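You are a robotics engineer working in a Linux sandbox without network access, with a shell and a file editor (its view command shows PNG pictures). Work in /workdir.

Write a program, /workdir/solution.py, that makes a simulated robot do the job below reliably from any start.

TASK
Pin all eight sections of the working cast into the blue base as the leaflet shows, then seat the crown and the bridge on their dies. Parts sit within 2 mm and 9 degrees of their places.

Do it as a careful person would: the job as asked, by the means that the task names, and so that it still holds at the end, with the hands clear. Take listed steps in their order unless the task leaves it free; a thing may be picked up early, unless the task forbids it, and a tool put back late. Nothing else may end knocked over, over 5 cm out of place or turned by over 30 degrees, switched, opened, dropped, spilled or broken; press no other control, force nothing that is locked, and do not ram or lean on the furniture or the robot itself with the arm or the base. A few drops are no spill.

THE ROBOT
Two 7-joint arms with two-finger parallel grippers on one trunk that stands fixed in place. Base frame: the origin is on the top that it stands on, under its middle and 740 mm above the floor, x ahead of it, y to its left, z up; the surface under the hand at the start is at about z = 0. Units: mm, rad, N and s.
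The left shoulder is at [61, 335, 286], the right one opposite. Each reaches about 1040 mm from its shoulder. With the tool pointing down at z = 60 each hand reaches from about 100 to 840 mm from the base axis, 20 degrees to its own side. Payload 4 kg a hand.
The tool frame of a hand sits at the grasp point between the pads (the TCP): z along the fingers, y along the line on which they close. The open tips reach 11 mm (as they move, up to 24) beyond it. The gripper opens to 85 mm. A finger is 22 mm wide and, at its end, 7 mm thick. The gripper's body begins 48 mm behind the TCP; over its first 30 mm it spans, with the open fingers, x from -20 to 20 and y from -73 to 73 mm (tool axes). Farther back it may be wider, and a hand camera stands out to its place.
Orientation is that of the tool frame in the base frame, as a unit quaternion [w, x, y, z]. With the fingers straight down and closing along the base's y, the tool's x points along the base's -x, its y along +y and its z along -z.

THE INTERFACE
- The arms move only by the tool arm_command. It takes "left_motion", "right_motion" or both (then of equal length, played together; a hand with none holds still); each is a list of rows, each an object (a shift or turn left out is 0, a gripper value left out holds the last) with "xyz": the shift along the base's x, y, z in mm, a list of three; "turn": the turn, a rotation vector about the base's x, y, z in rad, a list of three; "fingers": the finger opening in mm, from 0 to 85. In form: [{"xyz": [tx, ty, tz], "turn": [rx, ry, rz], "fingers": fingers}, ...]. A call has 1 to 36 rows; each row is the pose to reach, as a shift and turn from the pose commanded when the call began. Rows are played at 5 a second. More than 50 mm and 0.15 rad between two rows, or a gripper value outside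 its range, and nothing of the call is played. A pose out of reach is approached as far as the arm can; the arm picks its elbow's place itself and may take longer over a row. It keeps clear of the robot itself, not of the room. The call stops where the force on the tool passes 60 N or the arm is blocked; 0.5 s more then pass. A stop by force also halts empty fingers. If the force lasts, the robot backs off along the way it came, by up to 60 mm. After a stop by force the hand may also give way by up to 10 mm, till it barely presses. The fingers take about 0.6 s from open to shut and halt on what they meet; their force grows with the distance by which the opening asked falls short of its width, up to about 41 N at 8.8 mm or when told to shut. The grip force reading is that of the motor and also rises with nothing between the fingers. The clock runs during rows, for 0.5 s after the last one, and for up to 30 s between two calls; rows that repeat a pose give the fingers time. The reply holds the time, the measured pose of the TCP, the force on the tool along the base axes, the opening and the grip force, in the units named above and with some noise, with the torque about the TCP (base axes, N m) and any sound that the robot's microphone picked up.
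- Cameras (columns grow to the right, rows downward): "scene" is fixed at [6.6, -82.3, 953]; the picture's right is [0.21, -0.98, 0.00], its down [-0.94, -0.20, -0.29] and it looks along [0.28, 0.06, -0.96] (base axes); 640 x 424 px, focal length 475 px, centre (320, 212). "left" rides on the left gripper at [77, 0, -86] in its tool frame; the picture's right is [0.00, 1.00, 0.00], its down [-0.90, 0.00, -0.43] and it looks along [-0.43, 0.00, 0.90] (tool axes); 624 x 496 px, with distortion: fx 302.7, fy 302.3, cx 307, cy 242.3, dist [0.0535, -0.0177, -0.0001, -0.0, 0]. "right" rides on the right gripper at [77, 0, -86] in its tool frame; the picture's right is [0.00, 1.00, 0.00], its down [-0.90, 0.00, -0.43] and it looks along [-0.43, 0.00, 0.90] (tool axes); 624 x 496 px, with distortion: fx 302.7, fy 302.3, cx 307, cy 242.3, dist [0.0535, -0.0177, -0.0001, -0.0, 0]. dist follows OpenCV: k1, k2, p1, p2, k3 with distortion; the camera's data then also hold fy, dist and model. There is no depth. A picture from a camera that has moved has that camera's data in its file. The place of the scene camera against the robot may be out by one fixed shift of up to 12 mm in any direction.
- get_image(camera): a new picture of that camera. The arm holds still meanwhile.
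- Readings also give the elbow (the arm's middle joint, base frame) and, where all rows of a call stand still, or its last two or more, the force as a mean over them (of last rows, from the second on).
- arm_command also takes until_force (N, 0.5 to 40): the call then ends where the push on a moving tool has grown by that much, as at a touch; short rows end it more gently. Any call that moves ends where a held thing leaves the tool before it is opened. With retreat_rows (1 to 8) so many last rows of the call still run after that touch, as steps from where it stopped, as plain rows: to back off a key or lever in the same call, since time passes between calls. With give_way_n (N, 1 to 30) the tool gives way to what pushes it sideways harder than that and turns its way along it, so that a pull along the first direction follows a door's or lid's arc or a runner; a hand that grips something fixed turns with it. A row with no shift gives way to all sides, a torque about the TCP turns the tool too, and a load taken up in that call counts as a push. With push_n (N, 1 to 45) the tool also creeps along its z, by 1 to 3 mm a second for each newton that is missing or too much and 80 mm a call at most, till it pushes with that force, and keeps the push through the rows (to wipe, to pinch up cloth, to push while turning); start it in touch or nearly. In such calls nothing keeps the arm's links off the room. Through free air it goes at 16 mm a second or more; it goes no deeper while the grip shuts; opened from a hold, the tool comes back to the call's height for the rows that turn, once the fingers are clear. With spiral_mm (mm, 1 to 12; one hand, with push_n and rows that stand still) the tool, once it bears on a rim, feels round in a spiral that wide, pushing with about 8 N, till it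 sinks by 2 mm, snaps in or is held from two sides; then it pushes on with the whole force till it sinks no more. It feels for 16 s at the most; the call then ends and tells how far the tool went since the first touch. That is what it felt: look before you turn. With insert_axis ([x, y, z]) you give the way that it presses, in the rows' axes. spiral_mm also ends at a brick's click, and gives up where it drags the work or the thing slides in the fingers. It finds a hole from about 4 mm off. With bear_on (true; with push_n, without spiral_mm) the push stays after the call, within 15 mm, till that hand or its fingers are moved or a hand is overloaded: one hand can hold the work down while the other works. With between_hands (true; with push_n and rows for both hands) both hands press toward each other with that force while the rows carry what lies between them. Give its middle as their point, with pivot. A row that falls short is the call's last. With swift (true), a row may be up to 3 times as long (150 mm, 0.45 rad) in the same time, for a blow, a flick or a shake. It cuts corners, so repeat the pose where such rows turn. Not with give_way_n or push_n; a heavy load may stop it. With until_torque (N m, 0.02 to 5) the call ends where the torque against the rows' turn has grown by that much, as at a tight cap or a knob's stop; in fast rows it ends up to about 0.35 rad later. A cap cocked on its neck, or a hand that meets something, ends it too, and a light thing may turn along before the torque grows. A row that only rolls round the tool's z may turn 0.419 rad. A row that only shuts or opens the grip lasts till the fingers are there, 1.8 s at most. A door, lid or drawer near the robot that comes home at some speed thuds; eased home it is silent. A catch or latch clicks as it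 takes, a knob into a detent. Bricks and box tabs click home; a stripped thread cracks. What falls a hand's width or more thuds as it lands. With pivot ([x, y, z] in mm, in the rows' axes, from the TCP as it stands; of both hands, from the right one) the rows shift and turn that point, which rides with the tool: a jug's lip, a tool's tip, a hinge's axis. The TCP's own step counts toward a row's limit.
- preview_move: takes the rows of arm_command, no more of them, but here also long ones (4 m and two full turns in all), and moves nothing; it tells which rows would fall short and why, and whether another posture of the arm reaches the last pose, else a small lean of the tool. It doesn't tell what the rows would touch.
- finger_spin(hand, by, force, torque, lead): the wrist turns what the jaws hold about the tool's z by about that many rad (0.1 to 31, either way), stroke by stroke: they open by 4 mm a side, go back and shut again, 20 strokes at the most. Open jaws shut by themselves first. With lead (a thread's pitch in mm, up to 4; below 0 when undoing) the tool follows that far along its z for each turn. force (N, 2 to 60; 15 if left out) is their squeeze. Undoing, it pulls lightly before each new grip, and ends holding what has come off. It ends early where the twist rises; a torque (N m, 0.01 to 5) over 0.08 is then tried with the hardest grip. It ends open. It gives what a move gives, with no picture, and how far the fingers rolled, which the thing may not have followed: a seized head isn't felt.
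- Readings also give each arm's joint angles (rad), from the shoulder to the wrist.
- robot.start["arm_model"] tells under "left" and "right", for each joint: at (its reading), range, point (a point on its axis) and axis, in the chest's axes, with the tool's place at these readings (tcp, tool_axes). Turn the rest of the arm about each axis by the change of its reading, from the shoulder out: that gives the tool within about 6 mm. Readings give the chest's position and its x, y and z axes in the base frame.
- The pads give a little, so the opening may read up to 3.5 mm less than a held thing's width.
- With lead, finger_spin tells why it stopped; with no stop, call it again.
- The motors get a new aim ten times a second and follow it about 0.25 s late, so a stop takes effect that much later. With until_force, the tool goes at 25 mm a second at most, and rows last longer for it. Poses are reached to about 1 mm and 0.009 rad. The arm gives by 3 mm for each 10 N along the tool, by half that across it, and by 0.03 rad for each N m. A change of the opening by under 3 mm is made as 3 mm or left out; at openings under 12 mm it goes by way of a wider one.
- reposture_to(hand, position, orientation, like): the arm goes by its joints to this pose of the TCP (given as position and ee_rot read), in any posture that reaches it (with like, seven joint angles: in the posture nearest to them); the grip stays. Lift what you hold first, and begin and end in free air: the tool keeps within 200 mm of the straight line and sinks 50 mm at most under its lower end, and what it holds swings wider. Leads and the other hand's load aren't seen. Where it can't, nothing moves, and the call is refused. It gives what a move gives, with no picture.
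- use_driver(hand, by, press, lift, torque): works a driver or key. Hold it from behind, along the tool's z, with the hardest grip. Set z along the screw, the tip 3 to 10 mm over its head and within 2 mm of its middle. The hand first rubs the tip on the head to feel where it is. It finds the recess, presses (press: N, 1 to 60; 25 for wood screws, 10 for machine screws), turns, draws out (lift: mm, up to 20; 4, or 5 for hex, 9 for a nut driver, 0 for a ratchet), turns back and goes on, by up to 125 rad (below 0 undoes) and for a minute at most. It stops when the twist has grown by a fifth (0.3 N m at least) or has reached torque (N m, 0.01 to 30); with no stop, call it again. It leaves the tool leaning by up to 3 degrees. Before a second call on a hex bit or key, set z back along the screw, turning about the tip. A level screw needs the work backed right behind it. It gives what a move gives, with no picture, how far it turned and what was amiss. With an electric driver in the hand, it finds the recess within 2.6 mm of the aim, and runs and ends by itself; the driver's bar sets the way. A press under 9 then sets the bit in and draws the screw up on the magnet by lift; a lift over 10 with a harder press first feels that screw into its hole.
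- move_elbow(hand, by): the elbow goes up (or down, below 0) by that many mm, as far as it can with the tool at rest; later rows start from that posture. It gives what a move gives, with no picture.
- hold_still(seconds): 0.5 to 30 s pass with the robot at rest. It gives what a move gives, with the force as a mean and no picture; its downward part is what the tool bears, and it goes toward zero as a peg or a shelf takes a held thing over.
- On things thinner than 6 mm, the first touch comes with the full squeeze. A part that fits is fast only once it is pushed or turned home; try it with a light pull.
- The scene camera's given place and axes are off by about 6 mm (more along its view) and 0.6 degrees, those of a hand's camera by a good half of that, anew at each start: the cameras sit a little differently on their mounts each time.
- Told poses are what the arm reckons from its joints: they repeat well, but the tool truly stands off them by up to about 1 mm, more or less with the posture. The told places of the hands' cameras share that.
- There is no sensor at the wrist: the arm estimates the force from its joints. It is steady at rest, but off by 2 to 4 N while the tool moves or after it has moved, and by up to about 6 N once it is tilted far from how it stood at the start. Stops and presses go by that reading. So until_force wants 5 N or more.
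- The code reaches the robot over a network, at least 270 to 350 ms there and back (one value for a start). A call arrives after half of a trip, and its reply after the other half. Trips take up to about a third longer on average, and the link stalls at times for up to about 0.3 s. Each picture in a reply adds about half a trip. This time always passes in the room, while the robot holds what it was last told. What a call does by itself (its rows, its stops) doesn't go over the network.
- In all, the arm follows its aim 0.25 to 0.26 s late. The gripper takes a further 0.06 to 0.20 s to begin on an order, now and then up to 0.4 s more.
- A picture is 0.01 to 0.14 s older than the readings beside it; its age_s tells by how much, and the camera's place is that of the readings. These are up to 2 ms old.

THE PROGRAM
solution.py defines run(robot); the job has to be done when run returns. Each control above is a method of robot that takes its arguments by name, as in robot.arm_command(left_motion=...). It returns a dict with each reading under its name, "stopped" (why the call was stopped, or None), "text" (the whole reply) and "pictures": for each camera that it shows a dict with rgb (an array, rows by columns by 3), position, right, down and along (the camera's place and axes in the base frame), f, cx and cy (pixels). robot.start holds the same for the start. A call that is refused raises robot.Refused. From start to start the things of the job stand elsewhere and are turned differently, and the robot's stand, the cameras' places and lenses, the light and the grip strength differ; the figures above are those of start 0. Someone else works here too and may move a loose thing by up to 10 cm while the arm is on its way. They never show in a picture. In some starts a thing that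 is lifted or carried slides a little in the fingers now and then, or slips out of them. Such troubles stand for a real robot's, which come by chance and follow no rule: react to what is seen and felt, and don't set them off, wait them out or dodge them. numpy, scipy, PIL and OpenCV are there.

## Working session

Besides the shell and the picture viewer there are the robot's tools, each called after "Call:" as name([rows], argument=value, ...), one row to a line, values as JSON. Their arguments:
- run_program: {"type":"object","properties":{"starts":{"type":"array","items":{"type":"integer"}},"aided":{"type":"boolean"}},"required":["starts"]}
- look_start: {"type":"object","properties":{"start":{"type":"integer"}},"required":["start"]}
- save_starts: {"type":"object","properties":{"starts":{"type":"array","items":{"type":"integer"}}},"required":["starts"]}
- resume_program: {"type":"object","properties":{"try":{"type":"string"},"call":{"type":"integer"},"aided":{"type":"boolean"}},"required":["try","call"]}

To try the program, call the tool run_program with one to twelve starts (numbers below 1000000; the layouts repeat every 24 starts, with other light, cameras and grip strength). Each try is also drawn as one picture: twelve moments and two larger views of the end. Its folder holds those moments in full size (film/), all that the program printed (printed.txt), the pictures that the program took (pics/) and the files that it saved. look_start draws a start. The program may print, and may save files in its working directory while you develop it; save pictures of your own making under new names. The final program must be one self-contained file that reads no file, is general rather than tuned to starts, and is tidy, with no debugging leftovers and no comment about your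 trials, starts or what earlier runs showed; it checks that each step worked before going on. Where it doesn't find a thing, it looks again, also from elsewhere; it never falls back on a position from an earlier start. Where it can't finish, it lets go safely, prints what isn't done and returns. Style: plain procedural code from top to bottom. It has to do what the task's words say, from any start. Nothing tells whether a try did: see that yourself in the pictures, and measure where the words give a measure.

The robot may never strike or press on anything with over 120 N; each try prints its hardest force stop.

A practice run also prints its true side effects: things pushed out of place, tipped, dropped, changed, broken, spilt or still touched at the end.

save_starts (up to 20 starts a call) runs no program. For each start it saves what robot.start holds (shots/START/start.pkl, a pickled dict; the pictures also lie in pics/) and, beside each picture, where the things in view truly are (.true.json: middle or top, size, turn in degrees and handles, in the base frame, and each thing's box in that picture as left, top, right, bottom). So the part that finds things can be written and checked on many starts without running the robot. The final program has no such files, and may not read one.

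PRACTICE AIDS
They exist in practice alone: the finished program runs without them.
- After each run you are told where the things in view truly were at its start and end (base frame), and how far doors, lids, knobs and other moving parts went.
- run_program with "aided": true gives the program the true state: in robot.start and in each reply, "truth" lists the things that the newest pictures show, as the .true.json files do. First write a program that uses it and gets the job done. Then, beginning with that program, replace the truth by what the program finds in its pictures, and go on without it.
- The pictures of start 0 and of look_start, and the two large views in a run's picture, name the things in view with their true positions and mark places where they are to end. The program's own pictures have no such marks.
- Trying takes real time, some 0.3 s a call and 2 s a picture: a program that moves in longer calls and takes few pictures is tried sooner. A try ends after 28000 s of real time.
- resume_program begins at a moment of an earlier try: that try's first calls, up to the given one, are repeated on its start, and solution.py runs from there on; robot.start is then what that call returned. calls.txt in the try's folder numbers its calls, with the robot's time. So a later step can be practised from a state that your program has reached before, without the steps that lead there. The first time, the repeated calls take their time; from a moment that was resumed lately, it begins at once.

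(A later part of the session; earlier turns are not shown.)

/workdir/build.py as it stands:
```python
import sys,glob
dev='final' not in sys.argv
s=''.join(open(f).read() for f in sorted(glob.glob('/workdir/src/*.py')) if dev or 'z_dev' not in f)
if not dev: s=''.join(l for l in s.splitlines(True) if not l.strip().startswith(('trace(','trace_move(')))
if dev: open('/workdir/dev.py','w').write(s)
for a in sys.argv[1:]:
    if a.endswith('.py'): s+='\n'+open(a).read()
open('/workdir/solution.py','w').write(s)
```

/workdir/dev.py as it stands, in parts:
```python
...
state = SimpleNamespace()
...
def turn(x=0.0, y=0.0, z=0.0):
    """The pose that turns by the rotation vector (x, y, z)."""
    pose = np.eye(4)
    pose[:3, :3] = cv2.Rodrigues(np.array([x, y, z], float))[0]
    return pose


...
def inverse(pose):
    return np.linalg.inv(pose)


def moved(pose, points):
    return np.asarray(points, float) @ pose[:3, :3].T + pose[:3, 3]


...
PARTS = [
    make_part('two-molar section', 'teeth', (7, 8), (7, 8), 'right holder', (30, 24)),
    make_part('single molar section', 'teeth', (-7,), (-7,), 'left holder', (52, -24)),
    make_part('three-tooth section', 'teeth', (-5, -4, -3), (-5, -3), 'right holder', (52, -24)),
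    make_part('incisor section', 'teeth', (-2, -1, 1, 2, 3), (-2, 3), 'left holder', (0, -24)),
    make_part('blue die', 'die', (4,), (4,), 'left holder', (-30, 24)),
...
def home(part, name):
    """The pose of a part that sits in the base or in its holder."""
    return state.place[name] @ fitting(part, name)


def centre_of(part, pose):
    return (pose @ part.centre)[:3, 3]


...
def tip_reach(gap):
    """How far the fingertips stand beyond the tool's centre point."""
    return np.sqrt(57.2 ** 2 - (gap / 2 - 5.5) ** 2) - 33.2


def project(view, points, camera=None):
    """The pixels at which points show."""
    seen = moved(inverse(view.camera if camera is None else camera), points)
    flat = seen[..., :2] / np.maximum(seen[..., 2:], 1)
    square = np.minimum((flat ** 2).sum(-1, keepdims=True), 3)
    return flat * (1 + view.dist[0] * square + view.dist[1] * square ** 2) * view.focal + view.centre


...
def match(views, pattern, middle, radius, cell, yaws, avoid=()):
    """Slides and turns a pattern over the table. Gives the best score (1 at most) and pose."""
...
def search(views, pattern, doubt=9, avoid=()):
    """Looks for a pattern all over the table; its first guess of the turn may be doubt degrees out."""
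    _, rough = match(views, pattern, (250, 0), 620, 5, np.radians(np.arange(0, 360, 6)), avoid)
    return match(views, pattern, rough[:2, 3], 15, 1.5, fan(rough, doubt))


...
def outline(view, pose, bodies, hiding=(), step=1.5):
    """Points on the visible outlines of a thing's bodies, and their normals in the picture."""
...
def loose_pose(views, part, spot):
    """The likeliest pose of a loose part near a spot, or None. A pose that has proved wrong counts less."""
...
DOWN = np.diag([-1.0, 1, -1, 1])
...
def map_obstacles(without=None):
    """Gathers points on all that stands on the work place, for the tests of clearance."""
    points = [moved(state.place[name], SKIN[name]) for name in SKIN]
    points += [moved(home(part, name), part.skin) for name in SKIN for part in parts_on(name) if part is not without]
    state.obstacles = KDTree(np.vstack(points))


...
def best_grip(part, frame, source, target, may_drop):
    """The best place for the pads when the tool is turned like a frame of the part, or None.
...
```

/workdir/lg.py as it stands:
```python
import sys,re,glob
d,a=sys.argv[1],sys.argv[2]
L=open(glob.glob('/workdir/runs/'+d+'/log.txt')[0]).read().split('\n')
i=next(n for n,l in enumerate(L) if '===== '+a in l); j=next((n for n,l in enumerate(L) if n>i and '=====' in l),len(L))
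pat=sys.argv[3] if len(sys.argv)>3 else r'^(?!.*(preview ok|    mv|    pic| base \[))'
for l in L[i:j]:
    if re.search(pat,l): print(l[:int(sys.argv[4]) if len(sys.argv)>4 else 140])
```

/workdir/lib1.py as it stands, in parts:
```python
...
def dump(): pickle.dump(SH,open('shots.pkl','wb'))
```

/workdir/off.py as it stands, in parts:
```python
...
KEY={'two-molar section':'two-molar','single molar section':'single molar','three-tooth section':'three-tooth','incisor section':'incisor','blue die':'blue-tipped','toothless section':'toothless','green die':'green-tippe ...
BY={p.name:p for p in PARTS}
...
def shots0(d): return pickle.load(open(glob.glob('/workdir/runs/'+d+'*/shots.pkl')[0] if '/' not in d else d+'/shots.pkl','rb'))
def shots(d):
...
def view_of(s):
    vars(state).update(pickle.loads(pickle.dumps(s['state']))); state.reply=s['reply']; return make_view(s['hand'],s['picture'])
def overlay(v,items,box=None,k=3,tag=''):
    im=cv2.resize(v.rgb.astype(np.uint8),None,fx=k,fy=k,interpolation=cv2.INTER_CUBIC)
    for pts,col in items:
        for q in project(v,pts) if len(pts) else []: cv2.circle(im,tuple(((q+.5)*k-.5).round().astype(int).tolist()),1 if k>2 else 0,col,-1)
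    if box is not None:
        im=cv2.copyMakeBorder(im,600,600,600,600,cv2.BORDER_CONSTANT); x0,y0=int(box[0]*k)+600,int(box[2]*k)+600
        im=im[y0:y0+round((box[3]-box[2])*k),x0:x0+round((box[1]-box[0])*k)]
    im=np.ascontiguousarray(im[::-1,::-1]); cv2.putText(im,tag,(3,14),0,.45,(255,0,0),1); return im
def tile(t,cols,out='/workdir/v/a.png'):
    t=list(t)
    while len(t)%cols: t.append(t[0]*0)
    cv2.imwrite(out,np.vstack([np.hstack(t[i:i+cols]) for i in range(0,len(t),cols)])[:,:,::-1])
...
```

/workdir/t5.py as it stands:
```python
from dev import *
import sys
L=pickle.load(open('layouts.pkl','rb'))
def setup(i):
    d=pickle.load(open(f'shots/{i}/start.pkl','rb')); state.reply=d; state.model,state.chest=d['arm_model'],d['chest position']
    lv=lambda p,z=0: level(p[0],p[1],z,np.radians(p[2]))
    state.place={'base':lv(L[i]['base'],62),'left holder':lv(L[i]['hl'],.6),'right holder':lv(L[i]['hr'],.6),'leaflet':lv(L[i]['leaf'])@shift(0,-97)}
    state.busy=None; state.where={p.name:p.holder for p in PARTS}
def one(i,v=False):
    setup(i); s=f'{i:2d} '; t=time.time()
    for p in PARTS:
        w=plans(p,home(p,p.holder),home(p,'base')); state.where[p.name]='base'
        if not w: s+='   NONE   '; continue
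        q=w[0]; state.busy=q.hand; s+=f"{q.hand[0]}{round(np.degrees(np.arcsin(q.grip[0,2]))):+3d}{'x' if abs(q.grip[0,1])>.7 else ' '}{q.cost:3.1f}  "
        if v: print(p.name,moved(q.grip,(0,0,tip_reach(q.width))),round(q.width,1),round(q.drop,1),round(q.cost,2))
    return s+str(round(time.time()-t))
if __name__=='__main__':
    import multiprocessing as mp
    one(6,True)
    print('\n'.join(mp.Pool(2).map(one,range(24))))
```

```bash
cd /workdir && cat > rec.py <<'E'
import sys,glob,re,pickle
from off import KEY
pat=sys.argv[1]; only=sys.argv[2] if len(sys.argv)>2 else ''; lim=int(sys.argv[3]) if len(sys.argv)>3 else 400
for d in sorted(glob.glob('/workdir/runs/'+pat+'*'),key=lambda d:int(d.split('start')[1])):
    L=open(d+'/log.txt').read().split('\n'); S=pickle.load(open(d+'/shots.pkl','rb'))
    part=None; out=''; pic=0; hooked=False
    def flush():
        if hooked and only in part: print(d.split('start')[1],part,out if len(out)<lim else out[:lim]+' …'+out[-40:])
    for l in L:
        w=l[7:].strip()
        if w.startswith('====='): flush(); part=w[6:]; out=''; hooked=False
        elif w.startswith('pic'): pic=int(w.split()[1])
        elif w.startswith('HOOK') or 'left the tool' in w: hooked=True; out=' drop'+re.sub(r'[. ]+',' ',w[4:] if w[0]=='H' else w[5:26])
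        elif w.startswith('spot'): out+=' s'+w.split()[-1]
        elif w.startswith('LOOSE'):
            t=next((t for s in S[pic::-1][:3] for t in s['truth'] or [] if part in KEY and KEY[part] in t['name']),None)
            out+=f" #{pic}L"+re.sub(r'array|[(),]|\.\d*(?=[ ,\]])|(?<=[\[ ]) +','',w[5:].replace(' 0.',' ',1))+(' T'+str([round(x) for x in t['centre']]).replace(',','') if t else ' T?')
        elif w.startswith('plan'): out+=' '+w.split()[2][0]+w.split()[1][:3]
        elif w.startswith('LEFT'): out+=' in'+re.search(r'\] (\S+)',w).group(1)
        elif w.startswith('refit'): out+=' rf'+w.split()[-1]
        elif w.startswith('preview') and 'ok' not in w[:11]: out+='!'
        elif re.match('[A-Z]{3}|refused',w): out+=' '+w.split()[0]
        elif w.startswith('mv') and ('limit' in w or 'blocked' in w): out+=' FORCE'
    flush()
E
python rec.py 027 '' 330
```

```text
0 incisor section  drop [215 -75 137 ] LOST s0.75 s0.49! #36L 3 False T[87 31 11]! #39L 42 [89 33 9] 104 134 T[87 31 11] RELAY l4.3! l4.3 rf0.17 s0.74 s0.59! #46L 59 [88 33 9] 104 134 T[87 31 11] RELAY l4.2! rf0.18 s0.74 s0.57! #53L 61 [88 32 9] 104 134 T[87 31 11] RELAY l4.7!! l3.7!! l3.8!! l3.8 rf0.18 s0.74 s0.55! #60L 57 [88 33 9] 105 134 T[87 …] RELAY l4.7!! l3.8!! l3.9!! l4.4! rf0.2
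0 blue die  drop [239 109 136 ] LOST s0.73 s0.53 s0.25! #104L 3 False T[240 156 23]! #107L 3 False T[240 156 23]! #110L 67 [239 156  27 ] 2 -95 T[240 156 23] l1.7 in-0.2
0 green die  drop [211 93 136 ] LOST s0.73 s0.67 s0.55! #128L 3 False T[200 46 6]! #131L 71 [203 46 5] 90 -89 T[200 46 6]
0 red die  drop [ 276 -144 136 ] LOST s0.73 s0.7 s0.7! #139L 72 [203 46 5] 91 -94 T[350 -145 5]
3 two-molar section  drop [ 218 -198 136 ] LOST s0.78! #24L 67 [203 -267 6] 99 -32 T[206 -264 8] RELAY RELAY RELAY RELAY RELAY RELAY RELAY RELAY RELAY RELAY RELAY RELAY RELAY RELAY RELAY RELAY RELAY
3 three-tooth section  drop [ 204 -155 136 ] LOST s0.78 s0.77! #37L 31 [204 -268 7] 103 -32 T[132 -352 8] RELAY RELAY RELAY RELAY RELAY RELAY RELAY
3 blue die  drop [208 -17 136 ] LOST s0.69 s0.63! #50L 3 False T[242 -27 4]! #53L 72 [245 -27 3] 89 -110 T[242 -27 4] RELAY l3.1! rf0.85 rf0.75 s0.67! #61L 69 [340 159 3] 90 -56 T[338 157 4] l7.0 rf0.77 rf0.72 in7.2 l1.8 in-0.0
4 single molar section  drop [ 196 -161 136 ] LOST s0.67 s0.3!! #26L 61 [200 -133 5] 90 -36 T[197 -138 5]
4 toothless section  drop [ 291 -287 136 ] LOST s0.5 s0.2 #49L 65 [306 -183 3] 91 141 T[311 -180 4]
4 red die  drop [ 249 -197 137 ] LOST s0.62 s0.43 s0.42!! #62L 42 [199 -135 5] 91 -56 T[310 -431 24]
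7 two-molar section  drop [ 283 -185 132 ] LOST s0.65! #21L 65 [168 -411 11] 89 138 T[171 -407 11] r4.1 rf0.46 rf0.52 in2.9! r0.8! in-0.0
7 single molar section  drop [ 149 -152 136 ] LOST s0.74! #42L 66 [104  -183 5] 90 110 T[109 -185 5]
7 incisor section  drop[ 259 2 -434 43 8 LOST! s0.74 s0.55 s0.28! #119L 52 [254 -431 9] 105 21 T[253 -429 11] RELAY r4.8 rf0.53 rf0.47
7 red die  drop [ 284 -199 136 ] LOST s0.69 s0.69 s0.63! #146L 4 [105 -183 6] 84 -47 T[296 -224 8]
7 end  drop[ 269 -422 9 79 2! s0.74 s0.65 s0.61! #227L 57 [275 -414 9] 106 109 T? RELAY r5.0 rf0.74 rf0.68 s0.74 s0.64 s0.62! #235L 59 [260 -421  9] 106 59 T? RELAY l5.0 rf0.67 rf0.72 s0.73 s0.69 s0.58! #243L 37 [105 -183 6 ] 84 -59 T?
8 three-tooth section  drop [ 223 -354 137 ] LOST! s0.73! #31L 49 [162 -447 6] 90 -173 T[163 -451 8]
8 blue die  drop [ 232 -153 136 ] LOST s0.66 s0.33! #43L 73 [84  -196 3] 90 178 T[85 -194 4] RELAY RELAY RELAY RELAY RELAY RELAY RELAY RELAY RELAY
8 toothless section  drop [ 241 -262 136 ] LOST s0.78 s0.64 s0.55! #52L 35 [162 -453  7 ] 90 15 T[256 -266 7]
8 crown  drop[ 235 6 -100 2 135 5 LOST s0.69 s0.31! #129L 39 [177  102 5] 98 158 T[311 -30 4]
12 two-molar section  drop [ 283 -184 136 ] LOST! s0.64! #16L 44 [444 -185 14] 135 159 T[443 -182 19] RELAY RELAY RELAY RELAY RELAY RELAY RELAY RELAY RELAY RELAY RELAY RELAY
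12 three-tooth section  drop[ 239 -461 9 36 8 s0.78 s0.28 s0.27! #98L 6 [238 -459  8] 90 178 T[239 -456 8] r7.2!! r6.5!! r6.9!! RELAY r5.2 rf0.57 rf0.52
12 incisor section  drop [ 176 -113 136 ] LOST s0.73 s0.42! #108L 64 [54 -90 10] 107 -63 T[52 -92 10] RELAY r5.9 rf0.81 rf0.8! s0.73 s0.39 s0.29! #116L 3 False T[242 -474 16]! #119L 3 False T[242 -474 16]! #122L 3 False T[242 -474 16] #125L 3 False T[242 -474 16]!! #131L 3 False T[242 -474 16]! s0.71 s0.62 s0.54! #137L 3 False T[242 -474 16]! #140 …2 -474 16]! #155L 3 False T[242 -474 16]
12 toothless section  drop [ 272 -215 136 ] LOST s0.7 s0.67 s0.59! #168L 79 [311 -261 3] 89 -135 T[308 -259 4]
12 crown  drop [ 212 -105 136 ] LOST s0.67 s0.6! #303L 3 False T?! #306L 3 False T?! #309L 3 False T? s0.69! #315L 3 False T? #318L 3 False T?! s0.71 s0.71 s0.56! #324L 3 False T?! #327L 3 False T?! #330L 3 False T?! #333L 3 False T?! s0.72 s0.6! #339L 3 False T?! #342L 3 False T?! #345L 3 False T?
18 two-molar section  drop [254 118 136 ] LOST s0.7 s0.39! #21L 53 [269 70 29] 89 -4 T[267 75 29]
18 incisor section  drop[251 7 404 5 61 5] [ LOST
18 toothless section  drop [250 169 132 ] LOST s0.69 s0.66 s0.65 #117L 32 [248 425 26] 137 0 T[282 210 66]
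18 green die  drop [252 191 136 ] LOST s0.67 s0.66 s0.65! #125L 3 False T[190 390 7] #128L 34 [278 205 67] 90 123 T[190 390 7]
18 end  drop[249 4 409 3 62 6] [ LOST s0.74 s0.63 s0.63! #188L 5 [248 423 28] 1 -94 T? r5.0 rf0.62 rf0.62 in22.4 in15.0 in15.2 in14.8 in11.6 in16.2 in16.4 in1.1! s0.62 s0.6 s0.08! #216L 72 [277 207 66 ] 91 113 T?! s0.63 s0.62! #222L 35 [276 204 67] 90 126 T? r1.8! in4.8
18 crown  drop [278 321 136 ] LOST! s0.63 s0.61 s0.5! #235L 34 [280 204 67] 98 9 T[279 340 4] RELAY RELAY RELAY RELAY r4.3 rf0.44 rf0.36 s0.61 s0.6 s0.51! #243L 39 [276 206 67] 96 -159 T[279 340 4]
19 two-molar section  drop [ 228 -197 137 ] LOST s0.76! #16L 62 [245 -349 7] 92 15 T[247 -354 7] RELAY RELAY RELAY RELAY RELAY RELAY RELAY RELAY RELAY RELAY RELAY RELAY RELAY RELAY RELAY
19 blue die  drop [224 -64 136 ] LOST s0.65! #39L 59 [203 -40 3] 90 141 T[206 -38 4]
19 toothless section  drop [ 201 -172 136 ] LOST s0.73 s0.72 s0.61! #47L 3 False T[191 -219 22]! #50L 69 [191 -223 21] 90 -165 T[191 -219 22] l6.6 RELAY l2.5 rf0.62 rf0.7 s0.67 s0.64! #58L 55 [204 -39 3] 89 127 T[241 164 4]
19 crown  drop [210 -50 136 ] LOST s0.66 s0.62 s0.34! #165L 37 [203 -36 5] 72 12 T[310 59 4]
```

```bash
cd /workdir && export OMP_NUM_THREADS=1 && python build.py && cat > mkcases.py <<'E'
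from off import *
import sys,re,os
def job(d):
    L=open(d+'/log.txt').read().split('\n'); S=pickle.load(open(d+'/shots.pkl','rb')); out=[]; pic=0; part=None
    for l in L:
        w=l[7:].strip()
        if w.startswith('====='): part=BY.get(w[6:])
        elif w.startswith('pic'): pic=int(w.split()[1])
        elif w.startswith('LOOSE') and part and 'False' not in w:
            c=np.array([float(x) for x in re.search(r'\[(.*?)\]',w).group(1).split()])
            t=next((t for s in S[pic::-1][:3] for t in s['truth'] or [] if KEY[part.name] in t['name']),None)
            if t and np.linalg.norm(c-t['centre'])<9 and not any(o['part']==part.name and np.linalg.norm(o['c']-c)<5 for o in out):
                sh=[s for s in S[pic-2:pic+1] if s['by']=='views_from']
                views=[view_of(s) for s in sh]
                pose=loose_pose(views,part,c)
                if pose is not None: out.append(dict(run=os.path.basename(d),part=part.name,c=c,pose=pose,state=sh[-1]['state'],pic=pic,reply=sh[-1]['reply']))
    return out
if __name__=='__main__':
    import multiprocessing as mp
    R=sum(mp.Pool(2).map(job,sorted(glob.glob('runs/'+sys.argv[1]+'*')),1),[])
    old=[c for c in pickle.load(open('cases.pkl','rb')) if not c['run'].startswith(sys.argv[1])] if os.path.exists('cases.pkl') else []
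    pickle.dump(old+R,open('cases.pkl','wb'))
    for n,c in enumerate(old+R): print(n,c['run'],c['part'],c['c'],c['pose'][2,:3].round(2),c['pic'])
E
time python mkcases.py 027; python lg.py 027_start18 incisor '.' 170 | head -40
```

```text
 382.1 ===== incisor section
 382.1 plan 3.74 right [-0.4  -0.09 -0.91] [14.51 -1.24 27.94] 19.4 0.0
 382.1 preview ok
 388.8     mv r [257.3 396.5 143.1] [0.1 0.2 0.3] F [-0.1, -0.8, 0.2] gap 70.3 0.1  
 388.8     pic 32
 388.8 locate left holder [-0.16 -0.27  0.44] 0.08 0.68 0.68
 391.6     mv r [257.2 396.4 142.9] [-0.  0. -0.] F [-0.2, -0.7, 0.2] gap 27.1 0.0  
 392.8     mv r [257.3 396.8 137.7] [ 0.3  0.4 -0.2] F [1.6, 0.8, 2.2] gap 27.1 0.1  
 396.0     mv r [256.7 396.7  78.7] [-0.3  0.3 -0.6] F [1.6, -0.2, 2.0] gap 27.1 0.0  
 396.0     pic 33
 396.0 locate left holder [ 0.4  -0.11  0.51] -0.06 0.71 0.71
 398.3     mv r [255.7 397.9  74.7] [-0.3  0.1 -0.1] F [0.3, 1.6, 1.6] gap 27.1 0.0  
 400.8     mv r [250.6 409.5  46.6] [0.3 0.5 0.2] F [0.1, -0.9, 1.9] gap 27.1 0.1  
 402.0     mv r [250.5 409.3  46.3] [ 0.2  0.3 -0.1] F [-0.3, -0.4, 2.7] gap 21.1 0.1  
 403.5     mv r [249.9 409.2  46.5] [-0.4  0.2  0.1] F [-0.9, -0.4, 1.0] gap 18.8 18.0  
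 405.6     mv r [250.2 409.1  62.1] [-0.1  0.1 -0.3] F [-1.3, 0.3, 1.2] gap 17.2 21.0  
 406.6     mv r [250.2 409.1  62.1] [-0.1  0.  -0.2] F [-1.3, 0.1, 1.2] gap 17.2 20.2  
 409.9     mv r [224.6 182.1 134. ] [-0.2 -0.4 -0.1] F [-0.8, 1.2, 1.9] gap 16.8 20.3  
 409.9 preview ok
 411.4     mv r [254.1 194.1 133.9] [ 0.5 -0.6 -0.1] F [0.6, 1.4, 1.2] gap 16.8 20.0  
 411.4     pic 34
 411.4 held [-3.34  0.21 -0.48] [-0.13 12.19 -0.17] 0.25 0.28
 411.4 base [-0.09  0.05] -0.05 0
 411.4 preview ok
 414.4     mv r [278.  182.1 134.6] [0.2 0.6 0.6] F [1.2, 0.1, 2.1] gap 16.8 20.2  
 422.1     mv r [277.7 181.8 102.4] [-0.1  0.3  2.1] F [0.2, -0.6, 4.9] gap 16.8 20.3  
 423.3     mv r [277.7 181.4 105.7] [-0.1 -0.1  0.4] F [-0.7, -0.6, 2.2] gap 16.8 19.8  
 425.8     mv r [277.9 182.1 102.4] [0.1 0.6 2.1] F [0.5, 0.4, 6.2] gap 16.8 19.9  
 425.8 felt [-2.9 -2.9]
 427.1     mv r [253.2 194.2 133.8] [-0.5 -0.3 -0.2] F [1.2, 0.8, 1.5] gap 16.8 19.7  
 427.1 held [-0.22  0.1   0.02] [-0.03  3.05  0.03] 0.29 0.25
 429.0     mv r [218.9 192.9 122.7] [-2.3  0.8  2.7] F [-2.5, -1.1, 7.4] gap 16.8 20.1  
 429.0     pic 35
 429.0 base [-0.24  0.51] -0.08 0
 430.8     mv r [219.1 192.  121.1] [-2.7  0.1  4.1] F [-7.1, -5.9, 14.2] gap 17.2 21.2  
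 433.5     mv r [222.4 190.2 111.4] [ 0.6 -1.7 23.4] F [-1.8, -3.8, 5.5] gap 11.9 18.1 TOUCH 
 433.5 LEFT incisor section [0.45 0.  ] 21.2 [ 1.95  0.47 21.35]
 434.9     mv r [226.2 190.8 132.1] [ 4.4 -1.1 -1.9] F [0.9, 0.1, 0.6] gap 12.9 0.0  
 436.7     mv r [221.4 193.3 133.7] [-0.3  0.9 -0.3] F [0.9, -1.2, 1.5] gap 12.9 0.0  
 438.3     mv r [221.4 193.2 133.6] [-0.2  0.5 -0.3] F [-0.1, -0.8, 1.9] gap 9.6 0.1  multiprocessing.pool.RemoteTraceback: 
"""
Traceback (most recent call last):
  File "/workdir/mkcases.py", line 10, in job
    c=np.array([float(x) for x in re.search(r'\[(.*?)\]',w).group(1).split()])
                ~~~~~^^^
ValueError: could not convert string to float: '89.2,'
"""

The above exception was the direct cause of the following exception:

Traceback (most recent call last):
  File "/workdir/mkcases.py", line 20, in <module>
    R=sum(mp.Pool(2).map(job,sorted(glob.glob('runs/'+sys.argv[1]+'*')),1),[])
          ~~~~~~~~~~~~~~^^^^^^^^^^^^^^^^^^^^^^^^^^^^^^^^^^^^^^^^^^^^^^^^^^
ValueError: could not convert string to float: '89.2,'

real	0m1.998s
user	0m1.351s
sys	0m1.180s
Traceback (most recent call last):
  File "/workdir/lg.py", line 7, in <module>
    if re.search(pat,l): print(l[:int(sys.argv[4]) if len(sys.argv)>4 else 140])
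                         ~~~~~^^^^^^^^^^^^^^^^^^^^^^^^^^^^^^^^^^^^^^^^^^^^^^^^^^
BrokenPipeError: [Errno 32] Broken pipe
```

```bash
cd /workdir && export OMP_NUM_THREADS=1 && sed -i "s/\.group(1)\.split()\])/.group(1).replace(',',' ').split()])/" mkcases.py && time python mkcases.py 027; cat > t27.py <<'E'
from t5 import *
def wobble(part,grip,width,deg):
    p=moved(inverse(grip),part.skin); p=p[(np.abs(p[:,0])<11)&(p[:,2]<tip_reach(width))]
    a=np.arange(16)*np.pi/8; r=np.radians(deg)
    n=np.c_[np.sin(r)*np.cos(a),np.full(16,np.cos(r)),np.sin(r)*np.sin(a)]
    w=np.ptp(p@n.T,axis=0); return np.ptp(p[:,1])-w.min()
setup(0)
for p in PARTS:
    map_obstacles(p); o=p.name[:8]
    for tilt in -48,-32,-24,-16,-8,0,8,16,24,32,48:
        g=best_grip(p,p.middle@turn(y=np.radians(tilt))@DOWN,home(p,p.holder),home(p,'base'),True)
        if not g: o+='      -       '; continue
        G,w=flush(p,g.grip,g.width); o+=f' {g.cost:.1f}/{wobble(p,G,w,4):+.2f}/{wobble(p,G,w,10):+.1f}'
    print(o); state.where[p.name]='base'
E
python t27.py
```

```text
0 027_start0 incisor section [89.2 33.6  9.6] [-0.1   0.97 -0.24] 39
1 027_start0 blue die [239.5 156.   27. ] [ 0.03 -0.01  1.  ] 110
2 027_start0 green die [203.8  46.7   5.7] [-1.   -0.08 -0.01] 131
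3 027_start12 two-molar section [ 444.2 -185.4   14.6] [-0.53 -0.46 -0.71] 16
4 027_start12 three-tooth section [ 414.2 -296.2    7.8] [-0.02 -0.97 -0.24] 29
5 027_start12 three-tooth section [ 240.1 -462.4    7.8] [ 0.01 -0.97 -0.24] 58
6 027_start12 three-tooth section [ 234.3 -459.6    8.5] [-0.02 -1.    0.  ] 82
7 027_start12 incisor section [ 54.7 -90.7  10.1] [ 0.06 -0.96 -0.29] 108
8 027_start12 toothless section [ 311.7 -261.9    3.6] [ 1.   -0.06  0.01] 168
9 027_start18 two-molar section [269.9  70.3  29.3] [-1.    0.03  0.01] 21
10 027_start18 incisor section [35.  89.7  9.3] [-0.12  0.97 -0.23] 41
11 027_start18 incisor section [ 159.3 -100.     9.4] [-0.14  0.96 -0.25] 49
12 027_start18 incisor section [158.1 -93.6   9.4] [-0.11  0.97 -0.22] 73
13 027_start18 incisor section [150.4 -94.2   9.5] [-0.12  0.97 -0.22] 89
14 027_start19 two-molar section [ 245.6 -349.3    7.1] [ 0.01 -1.   -0.04] 16
15 027_start19 blue die [203.9 -40.1   3.8] [-1.   -0.08 -0.  ] 39
16 027_start19 toothless section [ 191.9 -223.7   21.9] [-1.   -0.07 -0.01] 50
17 027_start3 two-molar section [ 203.9 -267.9    6.8] [ 0.01  0.99 -0.16] 24
18 027_start3 blue die [245.7 -27.2   3.6] [ 1.   -0.08  0.01] 53
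19 027_start3 blue die [340.1 159.6   3.8] [ 1.   -0.08  0.01] 61
20 027_start4 single molar section [ 200.2 -133.7    5.5] [-1.   -0.02  0.  ] 26
21 027_start4 toothless section [ 306.8 -183.7    3.8] [ 1.   -0.06 -0.01] 49
22 027_start7 two-molar section [ 168.5 -411.4   11.2] [ 1.   -0.03  0.01] 21
23 027_start7 single molar section [ 104.  -183.1    5.4] [-1.   -0.02  0.01] 42
24 027_start7 incisor section [  97.7 -110.6   28. ] [-0.07  0.99 -0.07] 55
25 027_start7 incisor section [ 262.1 -419.     9.4] [-0.1   0.96 -0.26] 63
26 027_start7 incisor section [ 257.7 -427.5    9.4] [-0.12  0.97 -0.22] 103
27 027_start7 incisor section [ 254.3 -431.7    9.4] [-0.13  0.96 -0.25] 119
28 027_start8 three-tooth section [ 162.4 -447.6    6.7] [-0.02  0.98 -0.22] 31
29 027_start8 blue die [  84.  -196.7    3.8] [ 1.   -0.08 -0.  ] 43
two-mola 1.3/-0.37/-1.2 1.2/-0.35/-1.1 1.1/-0.36/-1.0 1.0/-0.34/-1.0 0.9/-0.35/-1.1 0.8/-0.44/-1.3 0.9/-0.38/-1.2 1.0/-0.38/-1.1 1.1/-0.41/-1.0 1.2/-0.45/-1.1 1.3/-0.48/-1.5
single m 1.4/-0.37/-1.0 1.4/-0.37/-0.9 1.3/-0.43/-1.0 1.3/-0.39/-1.0 1.2/-0.37/-1.0 1.1/-0.46/-1.3 1.2/-0.35/-1.0 1.2/-0.37/-0.9 1.3/-0.36/-0.9 1.4/-0.35/-0.9 1.4/-0.43/-1.2
three-to 2.3/+0.15/-0.1 2.1/-0.06/-0.4 1.9/-0.14/-0.4 1.9/-0.15/-0.3 1.7/-0.28/-0.6 1.6/-0.32/-0.8 1.7/-0.31/-0.7 1.9/-0.21/-0.4 2.2/-0.22/-0.5 2.1/+0.11/+0.0 2.2/-0.19/-0.6
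incisor       -             -        3.6/+0.85/+2.1 4.0/+0.27/+0.7      -        2.7/-0.25/-0.8      -        3.8/+0.69/+1.0 2.6/+0.85/+1.6 2.6/+0.84/+2.0 3.6/+0.85/+2.1
blue die 2.3/-0.30/-0.9 2.2/-0.31/-0.8 2.2/-0.27/-0.7 2.1/-0.29/-0.7 2.0/-0.25/-0.6 1.8/-0.25/-0.7 2.2/-0.23/-0.4 2.3/-0.20/-0.4 2.2/-0.30/-0.8 2.1/-0.27/-0.7 2.0/-0.31/-0.9
toothles 2.0/-0.29/-0.8 2.1/-0.29/-0.8 2.0/-0.29/-0.8 2.0/-0.28/-0.6 2.1/-0.26/-0.5 1.9/-0.35/-0.8 1.9/-0.25/-0.5 1.9/-0.23/-0.5 2.0/-0.22/-0.6 1.9/-0.34/-0.9 2.1/-0.36/-0.9
green di 2.0/-0.24/-0.8 1.9/-0.17/-0.7 1.9/-0.31/-0.8 1.8/-0.27/-0.7 1.8/-0.33/-0.7 1.8/-0.30/-0.6 1.8/-0.40/-0.9 1.9/-0.34/-0.8 1.9/-0.28/-0.8 1.9/-0.26/-0.8 2.0/-0.24/-0.8
red die 2.0/-0.24/-0.8 1.9/-0.20/-0.7 1.9/-0.34/-0.9 2.0/-0.29/-0.7 1.9/-0.30/-0.6 1.9/-0.31/-0.6 1.8/-0.33/-0.8 1.9/-0.27/-0.7 1.9/-0.31/-0.8 1.9/-0.21/-0.8 2.0/-0.26/-0.9
bridge 2.7/+0.08/+0.2 2.8/+0.08/+0.3 2.7/+0.04/+0.2 2.6/+0.08/+0.2 2.6/+0.08/+0.1 2.6/+0.11/+0.2 2.6/+0.08/+0.3 2.6/+0.09/+0.3 2.6/+0.04/+0.2 2.6/+0.08/+0.2 2.6/+0.08/+0.2
crown 2.2/+0.03/+0.2 2.2/+0.03/+0.2 2.2/+0.03/+0.2 2.3/+0.03/+0.2 2.5/+0.03/+0.2 2.3/+0.03/+0.2 2.3/+0.03/+0.2 2.2/+0.03/+0.2 2.2/+0.03/+0.2 2.2/+0.03/+0.2 2.2/+0.03/+0.2
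real	1m37.398s
user	2m41.204s
sys	0m6.461s
```

```bash
cd /workdir && cat > gaps.py <<'E'
import sys,re,glob
d,a=sys.argv[1],sys.argv[2]
L=open(glob.glob('/workdir/runs/'+d+'/log.txt')[0]).read().split('\n')
i=next(n for n,l in enumerate(L) if '===== '+a in l); j=next((n for n,l in enumerate(L) if n>i and '=====' in l),len(L))
o=''; last=None
for l in L[i:j]:
    w=l[7:].strip()
    if w.startswith('mv'):
        g,f=re.search(r'gap (\S+) (\S+)',w).groups(); z=re.search(r'\[(.*?)\]',w).group(1).split()[2]
        if float(f)>4 or 'left the' in w or 'TOUCH' in w: o+=f" {g}@{float(z):.0f}"+('T' if 'TOUCH' in w else '')+('SLIP' if 'left the' in w else '')
    elif w.startswith('plan'): last=w
    elif w.startswith(('refit','locate')):
        if last: o+='\n  '+re.sub(r'\s+',' ',last); last=None
    elif w.startswith(('LOOSE','held','LEFT','RELAY','LOST','HOOK','NOT','felt','sitting','DRAG','HAUL')): o+=('\n' if w[:3] in('LOO',) else ' ')+'<'+re.sub(r'\s+|array',' ',w if w[:3]!='REL' else 'R')[:75]+'>'
print(o[:int(sys.argv[3]) if len(sys.argv)>3 else 3000])
E
python gaps.py 027_start7 incisor; echo; python gaps.py 027_start12 three; echo; python gaps.py 027_start12 incisor 900
```

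```text
  plan 3.34 left [ 0. 0. -1.] [ 0.38 -4.41 25.83] 19.2 0.0 18.5@44 18.5@60 <HOOK [ 156. -153. 136.]> <LOST [ 155.6 -152.9 0. ]>
<LOOSE 0.61 ( ([ 97.7, -110.6, 28. ]), 94, -6)> <R>
  plan 5.64 right [ 0.05 -0.99 0.1 ] [-0.7 16.39 -0.75] 49.3 0.0 49.2@48 49.2@78 49.2@199 49.2@200 49.2@61 49.2@31T
<LOOSE 0.57 ( ([ 262.1, -419. , 9.4]), 105, 89)> <R>
  plan 4.56 right [ 0.05 -0.98 -0.17] [-0.72 16.97 8.88] 49.3 0.0 49.2@30 49.2@56 49.2@61 49.2@31T
<LOOSE 0.6 ( ([ 260.5, -421.4, 9.4]), 106, 59)> <R>
  plan 5.06 left [ 0.04 -0.87 0.5 ] [-0.55 13.3 -3.4 ] 49.3 0.0 49.2@30 49.2@58 49.2@59 49.2@30
<LOOSE 0.58 ( ([ 260.5, -421. , 9.4]), 106, 58)> <R>
  plan 5.0 left [ 0.04 -0.87 0.5 ] [-0.55 13.3 -3.4 ] 49.3 0.0 49.2@30 49.2@58 49.2@60 49.2@30
<LOOSE 0.59 ( ([ 261. , -421.6, 9.5]), 105, 58)> <R>
  plan 5.04 left [ 0.04 -0.87 0.5 ] [-0.55 13.3 -3.4 ] 49.3 0.0 49.2@30 49.2@58 49.2@60 49.2@30
<LOOSE 0.62 ( ([ 260.9, -421.5, 9.5]), 105, 58)> <R>
  plan 5.05 right [ 0.05 -1. -0.03] [-0.72 16.99 5.53] 49.3 0.0 48.8@31 47.9@59 45.9@86SLIP
<LOOSE 0.53 ( ([ 257.7, -427.5, 9.4]), 103, -7)> <R>
  plan 4.81 right [ 0.05 -1. -0.03] [-0.72 16.99 5.53] 49.3 0.0 48.8@31 52.8@59SLIP
<LOOSE 0.54 ( ([ 256.4, -432.1, 9.2]), 105, 23)> <R>
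  plan 4.86 right [ 0.05 -1. -0.03] [-0.72 16.99 5.53] 49.3 0.0 48.5@31 45.5@44SLIP <LOST [ 259.3 -434.1 0. ]>
<LOOSE 0.52 ( ([ 254.3, -431.7, 9.4]), 105, 21)> <R>
  plan 4.86 right [ 0.05 -1. -0.03] [-0.72 16.99 5.53] 49.3 0.0 49.2@30 48.8@58 48.8@60 48.8@31T


  plan 2.34 left [ 0.14 -0. -0.99] [-4.58 -0.04 27.25] 15.9 0.0 15.6@46 15.6@61 <HOOK [ 308. -322. 136.]> <LOST [ 307.7 -321.5 0. ]>
<LOOSE 0.65 ( ([ 414.2, -296.2, 7.8]), 104, 141)> <R>
  plan 4.45 right [ 0.02 1. -0.03] [ -0.14 -27.24 5.62] 28.5 0.0
<LOOSE 0.6 ( ([ 414.6, -291.8, 8. ]), 89, 142)> <R>
  plan 4.29 right [ 0.02 1. -0.03] [ -0.14 -27.24 5.62] 28.5 0.0
<LOOSE 0.68 ( ([ 415.4, -292. , 8. ]), 90, 142)> <R>
  plan 4.31 right [0.02 0.99 0.1 ] [ -0.13 -26.6 1.99] 28.5 0.0 28.6@34 28.6@63 28.6@65 28.6@34T
<LOOSE 0.71 ( ([ 240.1, -462.4, 7.8]), 104, 178)> <R>
  plan 4.53 right [ 0.02 1. -0.03] [ -0.14 -27.24 5.62] 28.5 0.0 21.8@38SLIP
<LOOSE 0.69 ( ([ 237.1, -462.2, 7.7]), 105, 176)> <R>
  plan 4.57 right [ 0.02 1. -0.03] [ -0.14 -27.24 5.62] 28.5 0.0 25.8@37SLIP
<LOOSE 0.71 ( ([ 235.7, -462. , 7.8]), 104, 176)> <R>
  plan 4.53 right [ 0.02 1. -0.03] [ -0.14 -27.24 5.62] 28.5 0.0 25.2@38SLIP
<LOOSE 0.59 ( ([ 234.3, -459.6, 8.5]), 90, 176)> <R>
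  plan 6.23 left [0.02 0.87 0.5 ] [ -0. -20.2 -5.64] 28.5 0.0 28.6@28 28.6@54 28.6@61 28.6@31
<LOOSE 0.72 ( ([ 239.6, -461.5, 7.7]), 103, 179)> <R>
  plan 4.52 right [ 0.02 1. -0.03] [ -0.14 -27.24 5.62] 28.5 0.0 25.5@37SLIP
<LOOSE 0.6 ( ([ 238.6, -459. , 8.3]), 90, 178)> <R>
  plan 5.2 right [ 0.02 0.95 -0.31] [ -0.09 -24.54 12.41] 28.5 0.0 28.6@32 28.6@60 28.6@61 28.6@30T


  plan 3.34 left [ 0. 0. -1.] [ 0.38 -4.41 25.83] 19.2 0.0 18.4@44 18.4@60 <HOOK [ 176. -113. 136.]> <LOST [ 175.3 -112.4 0. ]>
<LOOSE 0.64 ( ([ 54.7, -90.7, 10.1]), 107, -63)> <R>
  plan 5.99 right [-0.04 0.95 -0.31] [ 1. -19.57 8.88] 49.3 0.0 49.3@27 49.3@51 49.3@57 49.3@43T
<LOOSE 0.3 False>
<LOOSE 0.3 False>
<LOOSE 0.3 False>
<LOOSE 0.3 False> <sitting incisor section 3 [0.06 0.03 0.05 0.05 0.03]>
<LOOSE 0.3 False> <sitting incisor section 3 [0.05 0.03 0.03 0.03 0.04]>
<LOOSE 0.3 False>
<LOOSE 0.3 False>
<LOOSE 0.3 False>
<LOOSE 0.3 False> <sitting incisor section 3 [0.03 0.03 0.03 0.04 0.04]>
<LOOSE 0.3 False>
<LOOSE 0.3 False> <sitting incisor section 3 [0.03 0.04 0.04 0.04 0.03]>
```

```bash
cd /workdir && export OMP_NUM_THREADS=1 && cat > cs.py <<'E'
from off import *
import sys,time
CASES=pickle.load(open('cases.pkl','rb'))
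def load(n):
    c=CASES[n]; vars(state).update(pickle.loads(pickle.dumps(c['state']))); state.reply=c['reply']; state.misfit=None
    return BY[c['part']],c['pose']
def pic(n,half=40,k=3):
    c=CASES[n]; S=shots0(c['run']); v=view_of(S[c['pic']-1]); part,pose=load(n); q=project(v,centre_of(part,pose))
    pts,_=outline(v,pose,part.bodies+part.pins,step=3)
    return overlay(v,[(moved(pose,pts),(255,0,0))],(q[0]-half,q[0]+half,q[1]-half,q[1]+half),k,f"{n} {part.name[:9]}")
if __name__=='__main__':
    tile([pic(int(n),75,2) for n in sys.argv[1:]],5)
E
python cs.py 2 8 9 15 20 21 23 28 29 3; grep -h 'preview.*short' runs/027_*/log.txt | sed -E 's/^ *[0-9.]+ //; s/row [0-9]+//g; s/rows? [0-9, to]+//g; s/short by [0-9.]+ mm and [0-9.]+ rad//' | cut -c1-130 | sort | uniq -c | sort -rn | head -20
```

```text
     44 preview left hand would fall short: , 11, 12 (: the arm would meet the robot's body; ; another posture of the arm reaches the last
     31 preview right hand would fall short: , 7 (: joint 6, 7 at its end (1 is at the shoulder); ; another posture of the arm reaches the
     30 preview left hand would fall short: , 7, 8 (: joint 6, 7 at its end (1 is at the shoulder); ; another posture of the arm reaches t
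     28 preview left hand would fall short: , 15, 16 (: the arm would meet the robot's body; ; another posture of the arm reaches the last
     27 preview left hand would fall short: , 8, 9 (: joint 6, 7 at its end (1 is at the shoulder); ; another posture of the arm reaches t
     17 preview right hand would fall short: , 9 (: joint 6, 7 at its end (1 is at the shoulder); ; another posture of the arm reaches the
     14 preview left hand would fall short: , 8, 15, 16, 17 (: joint 6, 7 at its end (1 is at the shoulder); ; another posture of the arm 
     13 preview right hand would fall short: , 8, 9 (: joint 6, 7 at its end (1 is at the shoulder); ; another posture of the arm reaches 
     12 preview right hand would fall short: , 7, 8 (: joint 6, 7 at its end (1 is at the shoulder); ; another posture of the arm reaches 
     12 preview left hand would fall short: , 8, 9, 10 (: joint 6, 7 at its end (1 is at the shoulder); ; another posture of the arm reach
     10 preview right hand would fall short: , 8 (: joint 6, 7 at its end (1 is at the shoulder); ; another posture of the arm reaches the
      9 preview right hand would fall short: , 9, 10 (: joint 6, 7 at its end (1 is at the shoulder); ; another posture of the arm reaches
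      8 preview right hand would fall short: , 7, 8, 9 (: joint 7 at its end (1 is at the shoulder); ; another posture of the arm reaches 
      8 preview right hand would fall short:  (: joint 6, 7 at its end (1 is at the shoulder); ; another posture of the arm reaches the la
      8 preview left hand would fall short: , 8, 9, 10 (: joint 7 at its end (1 is at the shoulder); ; another posture of the arm reaches 
      7 preview right hand would fall short: , 8, 9, 10 (: joint 6, 7 at its end (1 is at the shoulder); ; another posture of the arm reac
      7 preview right hand would fall short: , 11 (: joint 6, 7 at its end (1 is at the shoulder); ; another posture of the arm reaches th
      6 preview right hand would fall short: , 9, 10, 11 (: joint 6, 7 at its end (1 is at the shoulder); ; another posture of the arm rea
      6 preview left hand would fall short: , 9, 10, 11 (: joint 7 at its end (1 is at the shoulder); ; another posture of the arm reaches
      5 preview right hand would fall short: , 15, 16 (: joint 6, 7 at its end (1 is at the shoulder); ; another posture of the arm reache
```

View /workdir/v/a.png

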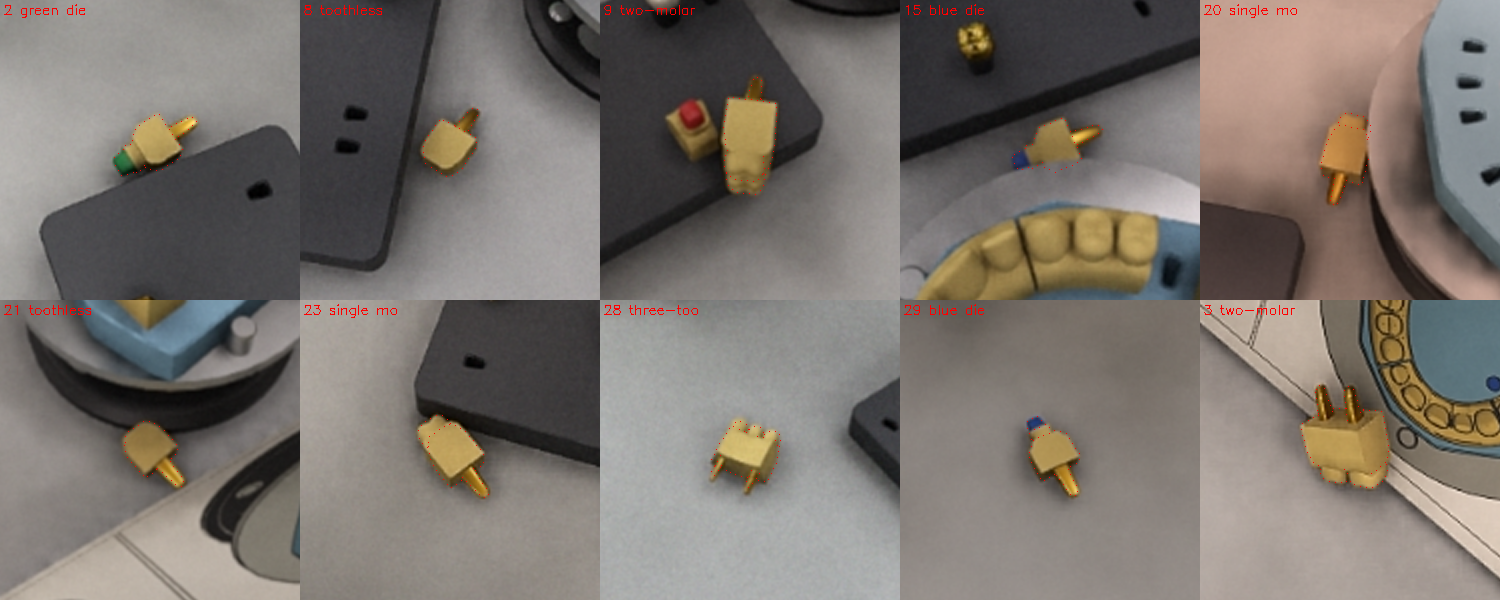

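```bash
cd /workdir && export OMP_NUM_THREADS=1 && for d in runs/027_*; do grep -A3 -h ' plan ' $d/log.txt | grep -v 'mv \|pic' | awk -v d=$d '/ plan /{p=$0} /short/{print substr(d,15), substr(p,8,38), substr($0,16,105); }' ; done | sed -E 's/hand would fall short//; s/\(1 is at the shoulder\)//; s/ +/ /g' | cut -c1-135 | sort | uniq | awk 'NR%3==0' | head -36; cat exp/probe.py | head -30
```

```text
0 plan 3.71 left [ 0.05 -0.97 0.24] [-0 left : row 14, 15, 16 (row 14: the arm would meet the robot's body; short by 6.0 mm 
0 plan 3.79 left [ 0.05 -0.97 0.24] [-0 left : row 14, 15, 16 (row 14: the arm would meet the robot's body; short by 6.0 mm 
0 plan 3.83 left [ 0.05 -0.97 0.24] [-0 left : row 14, 15, 16 (row 14: the arm would meet the robot's body; short by 6.0 mm 
0 plan 3.87 left [ 0.05 -0.97 0.24] [-0 left : row 14, 15, 16 (row 14: the arm would meet the robot's body; short by 6.0 mm 
0 plan 3.89 left [ 0.05 -0.99 0.1 ] [-0 left : row 14, 15, 16 (row 14: the arm would meet the robot's body; short by 6.0 mm 
0 plan 3.92 left [ 0.05 -0.99 0.1 ] [-0 left : row 14, 15, 16 (row 14: the arm would meet the robot's body; short by 6.0 mm 
0 plan 3.99 left [ 0.05 -0.99 0.1 ] [-0 left : row 6, 7, 8, 9, 10, 11, 15 (row 6: the arm would meet the robot's body; short
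0 plan 4.1 left [ 0.05 -0.99 0.1 ] [-0. left : row 13, 14, 15, 16, 17 (row 13: joint 6, 7 at its end ;
0 plan 4.21 left [ 0.05 -0.99 0.1 ] [-0 left : row 6, 7, 8, 9, 10, 11 (row 6: the arm would meet the robot's body; short by 
0 plan 4.24 left [ 0.05 -0.99 0.1 ] [-0 left : row 6, 7, 8, 9, 10, 11, 15 (row 6: the arm would meet the robot's body; short
0 plan 4.49 left [ 0.05 -0.99 0.1 ] [-0 left : row 6, 7, 8, 9, 10, 11, 15 (row 6: the arm would meet the robot's body; short
0 plan 4.68 left [ 0.04 -0.93 0.37] [-0 left : row 7, 8, 15, 16, 17 (row 7: joint 6, 7 at its end ; sh
0 plan 4.72 left [ 0.04 -0.93 0.37] [-0 left : row 7, 8, 15, 16, 17 (row 7: joint 6, 7 at its end ; sh
0 plan 4.8 left [ 0.04 -0.93 0.37] [-0. left : row 7, 8, 15, 16, 17 (row 7: joint 6, 7 at its end ; sh
0 plan 4.99 left [ 0.05 -0.99 0.1 ] [-0 left : row 13, 14, 15, 16, 17 (row 13: joint 6, 7 at its end ;
12 plan 6.91 right [ 0.01 0.74 -0.67] [ right : row 14, 15 (row 14: joint 2, 6, 7 at its end ; short b
12 plan 7.4 right [ 0.01 0.74 -0.67] [ - right : row 14, 15 (row 14: joint 6, 7 at its end ; short by 2
12 plan 7.86 right [ 0.01 0.74 -0.67] [ right : row 14, 15 (row 14: joint 6, 7 at its end ; short by 2
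12 plan 9.07 right [ 0.01 0.64 -0.77] [ right : row 14, 15 (row 14: joint 6, 7 at its end ; short by 1
18 plan 3.03 right [ 1. -0.02 -0.03] [- right : row 7, 8, 9, 14, 15, 16, 17 (row 7: joint 6, 7 at its end (1 is at the shoul
19 plan 0.82 left [ 0. 0. -1.] [ 0.01 0 left : row 14, 15, 16 (row 14: joint 6, 7 at its end ; short b
19 plan 1.62 left [ 0. 0. -1.] [ 1.56 0 left : row 15, 16, 17 (row 15: joint 6, 7 at its end ; short b
19 plan 5.56 left [ 0. -0.74 -0.67] [-0 left : row 13, 14, 15, 16, 17 (row 13: joint 7 at its end ; sh
4 plan 0.82 right [ 0. 0. -1.] [ 0.01 right : row 9, 10, 11, 12, 13, 14, 15 (row 9: joint 6, 7 at its end (1 is at the sho
7 plan 0.82 right [ 0. 0. -1.] [ 0.01 right : row 9, 10, 11, 12, 13, 14, 15, 16, 17 (row 9: joint 6, 7 at its end (1 is at
8 plan 2.17 right [ 0. 0. -1.] [ 4.48 - right : row 15, 16, 17 (row 15: joint 6, 7 at its end ; short 
def _run(robot):
    begin(robot)
    rng = np.random.default_rng(int(abs(robot.start['left_position'][0]) * 10))
    out = []
    def probe(tag, hand, hover, sampler, n, tilts):
        for j7 in -2.2, -0.75, 0.75, 2.2:
            yaw = min(np.radians(np.arange(0, 360, 5)), key=lambda y: abs(solve_arm(hand, hover @ turn(z=y) @ DOWN)[6] - j7))
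            if not swing_to(hand, hover @ turn(z=yaw) @ DOWN): continue
            if not move(hand, [at_height(hover, 200) @ turn(z=yaw) @ DOWN], gap=24): continue
            k = 0
            while k < n:
                x, y = sampler(); tilt = np.radians(rng.choice(tilts))
                p = shift(x, y, 44) @ turn(z=yaw + rng.uniform(-.8, .8)) @ DOWN @ shift(z=24) @ turn(y=tilt) @ shift(z=-24)
                j = solve_arm(hand, p)
                if j is None or j[3] > 2.8 or abs(j[6]) > 3: continue
                k += 1
                rows = [as_row(state.aim[hand], q, 24) for q in (shift(z=100) @ p, p)]
                out.append((tag, hand, p, robot.preview_move(**{hand + '_motion': rows})['text'], j, state.reply['left_joint angles'], state.reply['right_joint angles']))
            pickle.dump(out, open('probe.pkl', 'wb'))
    def col(r0, r1):
        def f():
            r, a = rng.uniform(r0, r1), np.radians(rng.uniform(-50, 85)); return 60 + r * np.cos(a), -330 + r * np.sin(a)
        return f
    mast = lambda: (rng.uniform(40, 150), rng.uniform(-170, 120))
    if robot.start['left_position'][0] > 447 and robot.start['left_position'][0] < 448:
        park('right'); probe('nearpark', 'left', shift(230, -200, 380), col(85, 190), 70, [0, 0, 0, -10, 10, -20, 20, -30, 30])
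        swing_to('right', shift(258, -875, 380) @ DOWN); look('right'); probe('farpark', 'left', shift(230, -200, 380), col(85, 190), 70, [0, 0, 0, -10, 10, -20, 20, -30, 30])
    else:
        park('right'); probe('mast', 'left', shift(230, 0, 380), mast, 70, [0, 0, 0, -10, 10, -20, 20, -30, 30])
        park('left'); probe('own', 'right', shift(330, -280, 380), col(90, 260), 40, [0, -10, 10, -20, 20, -30, 30, 40, -40])
```

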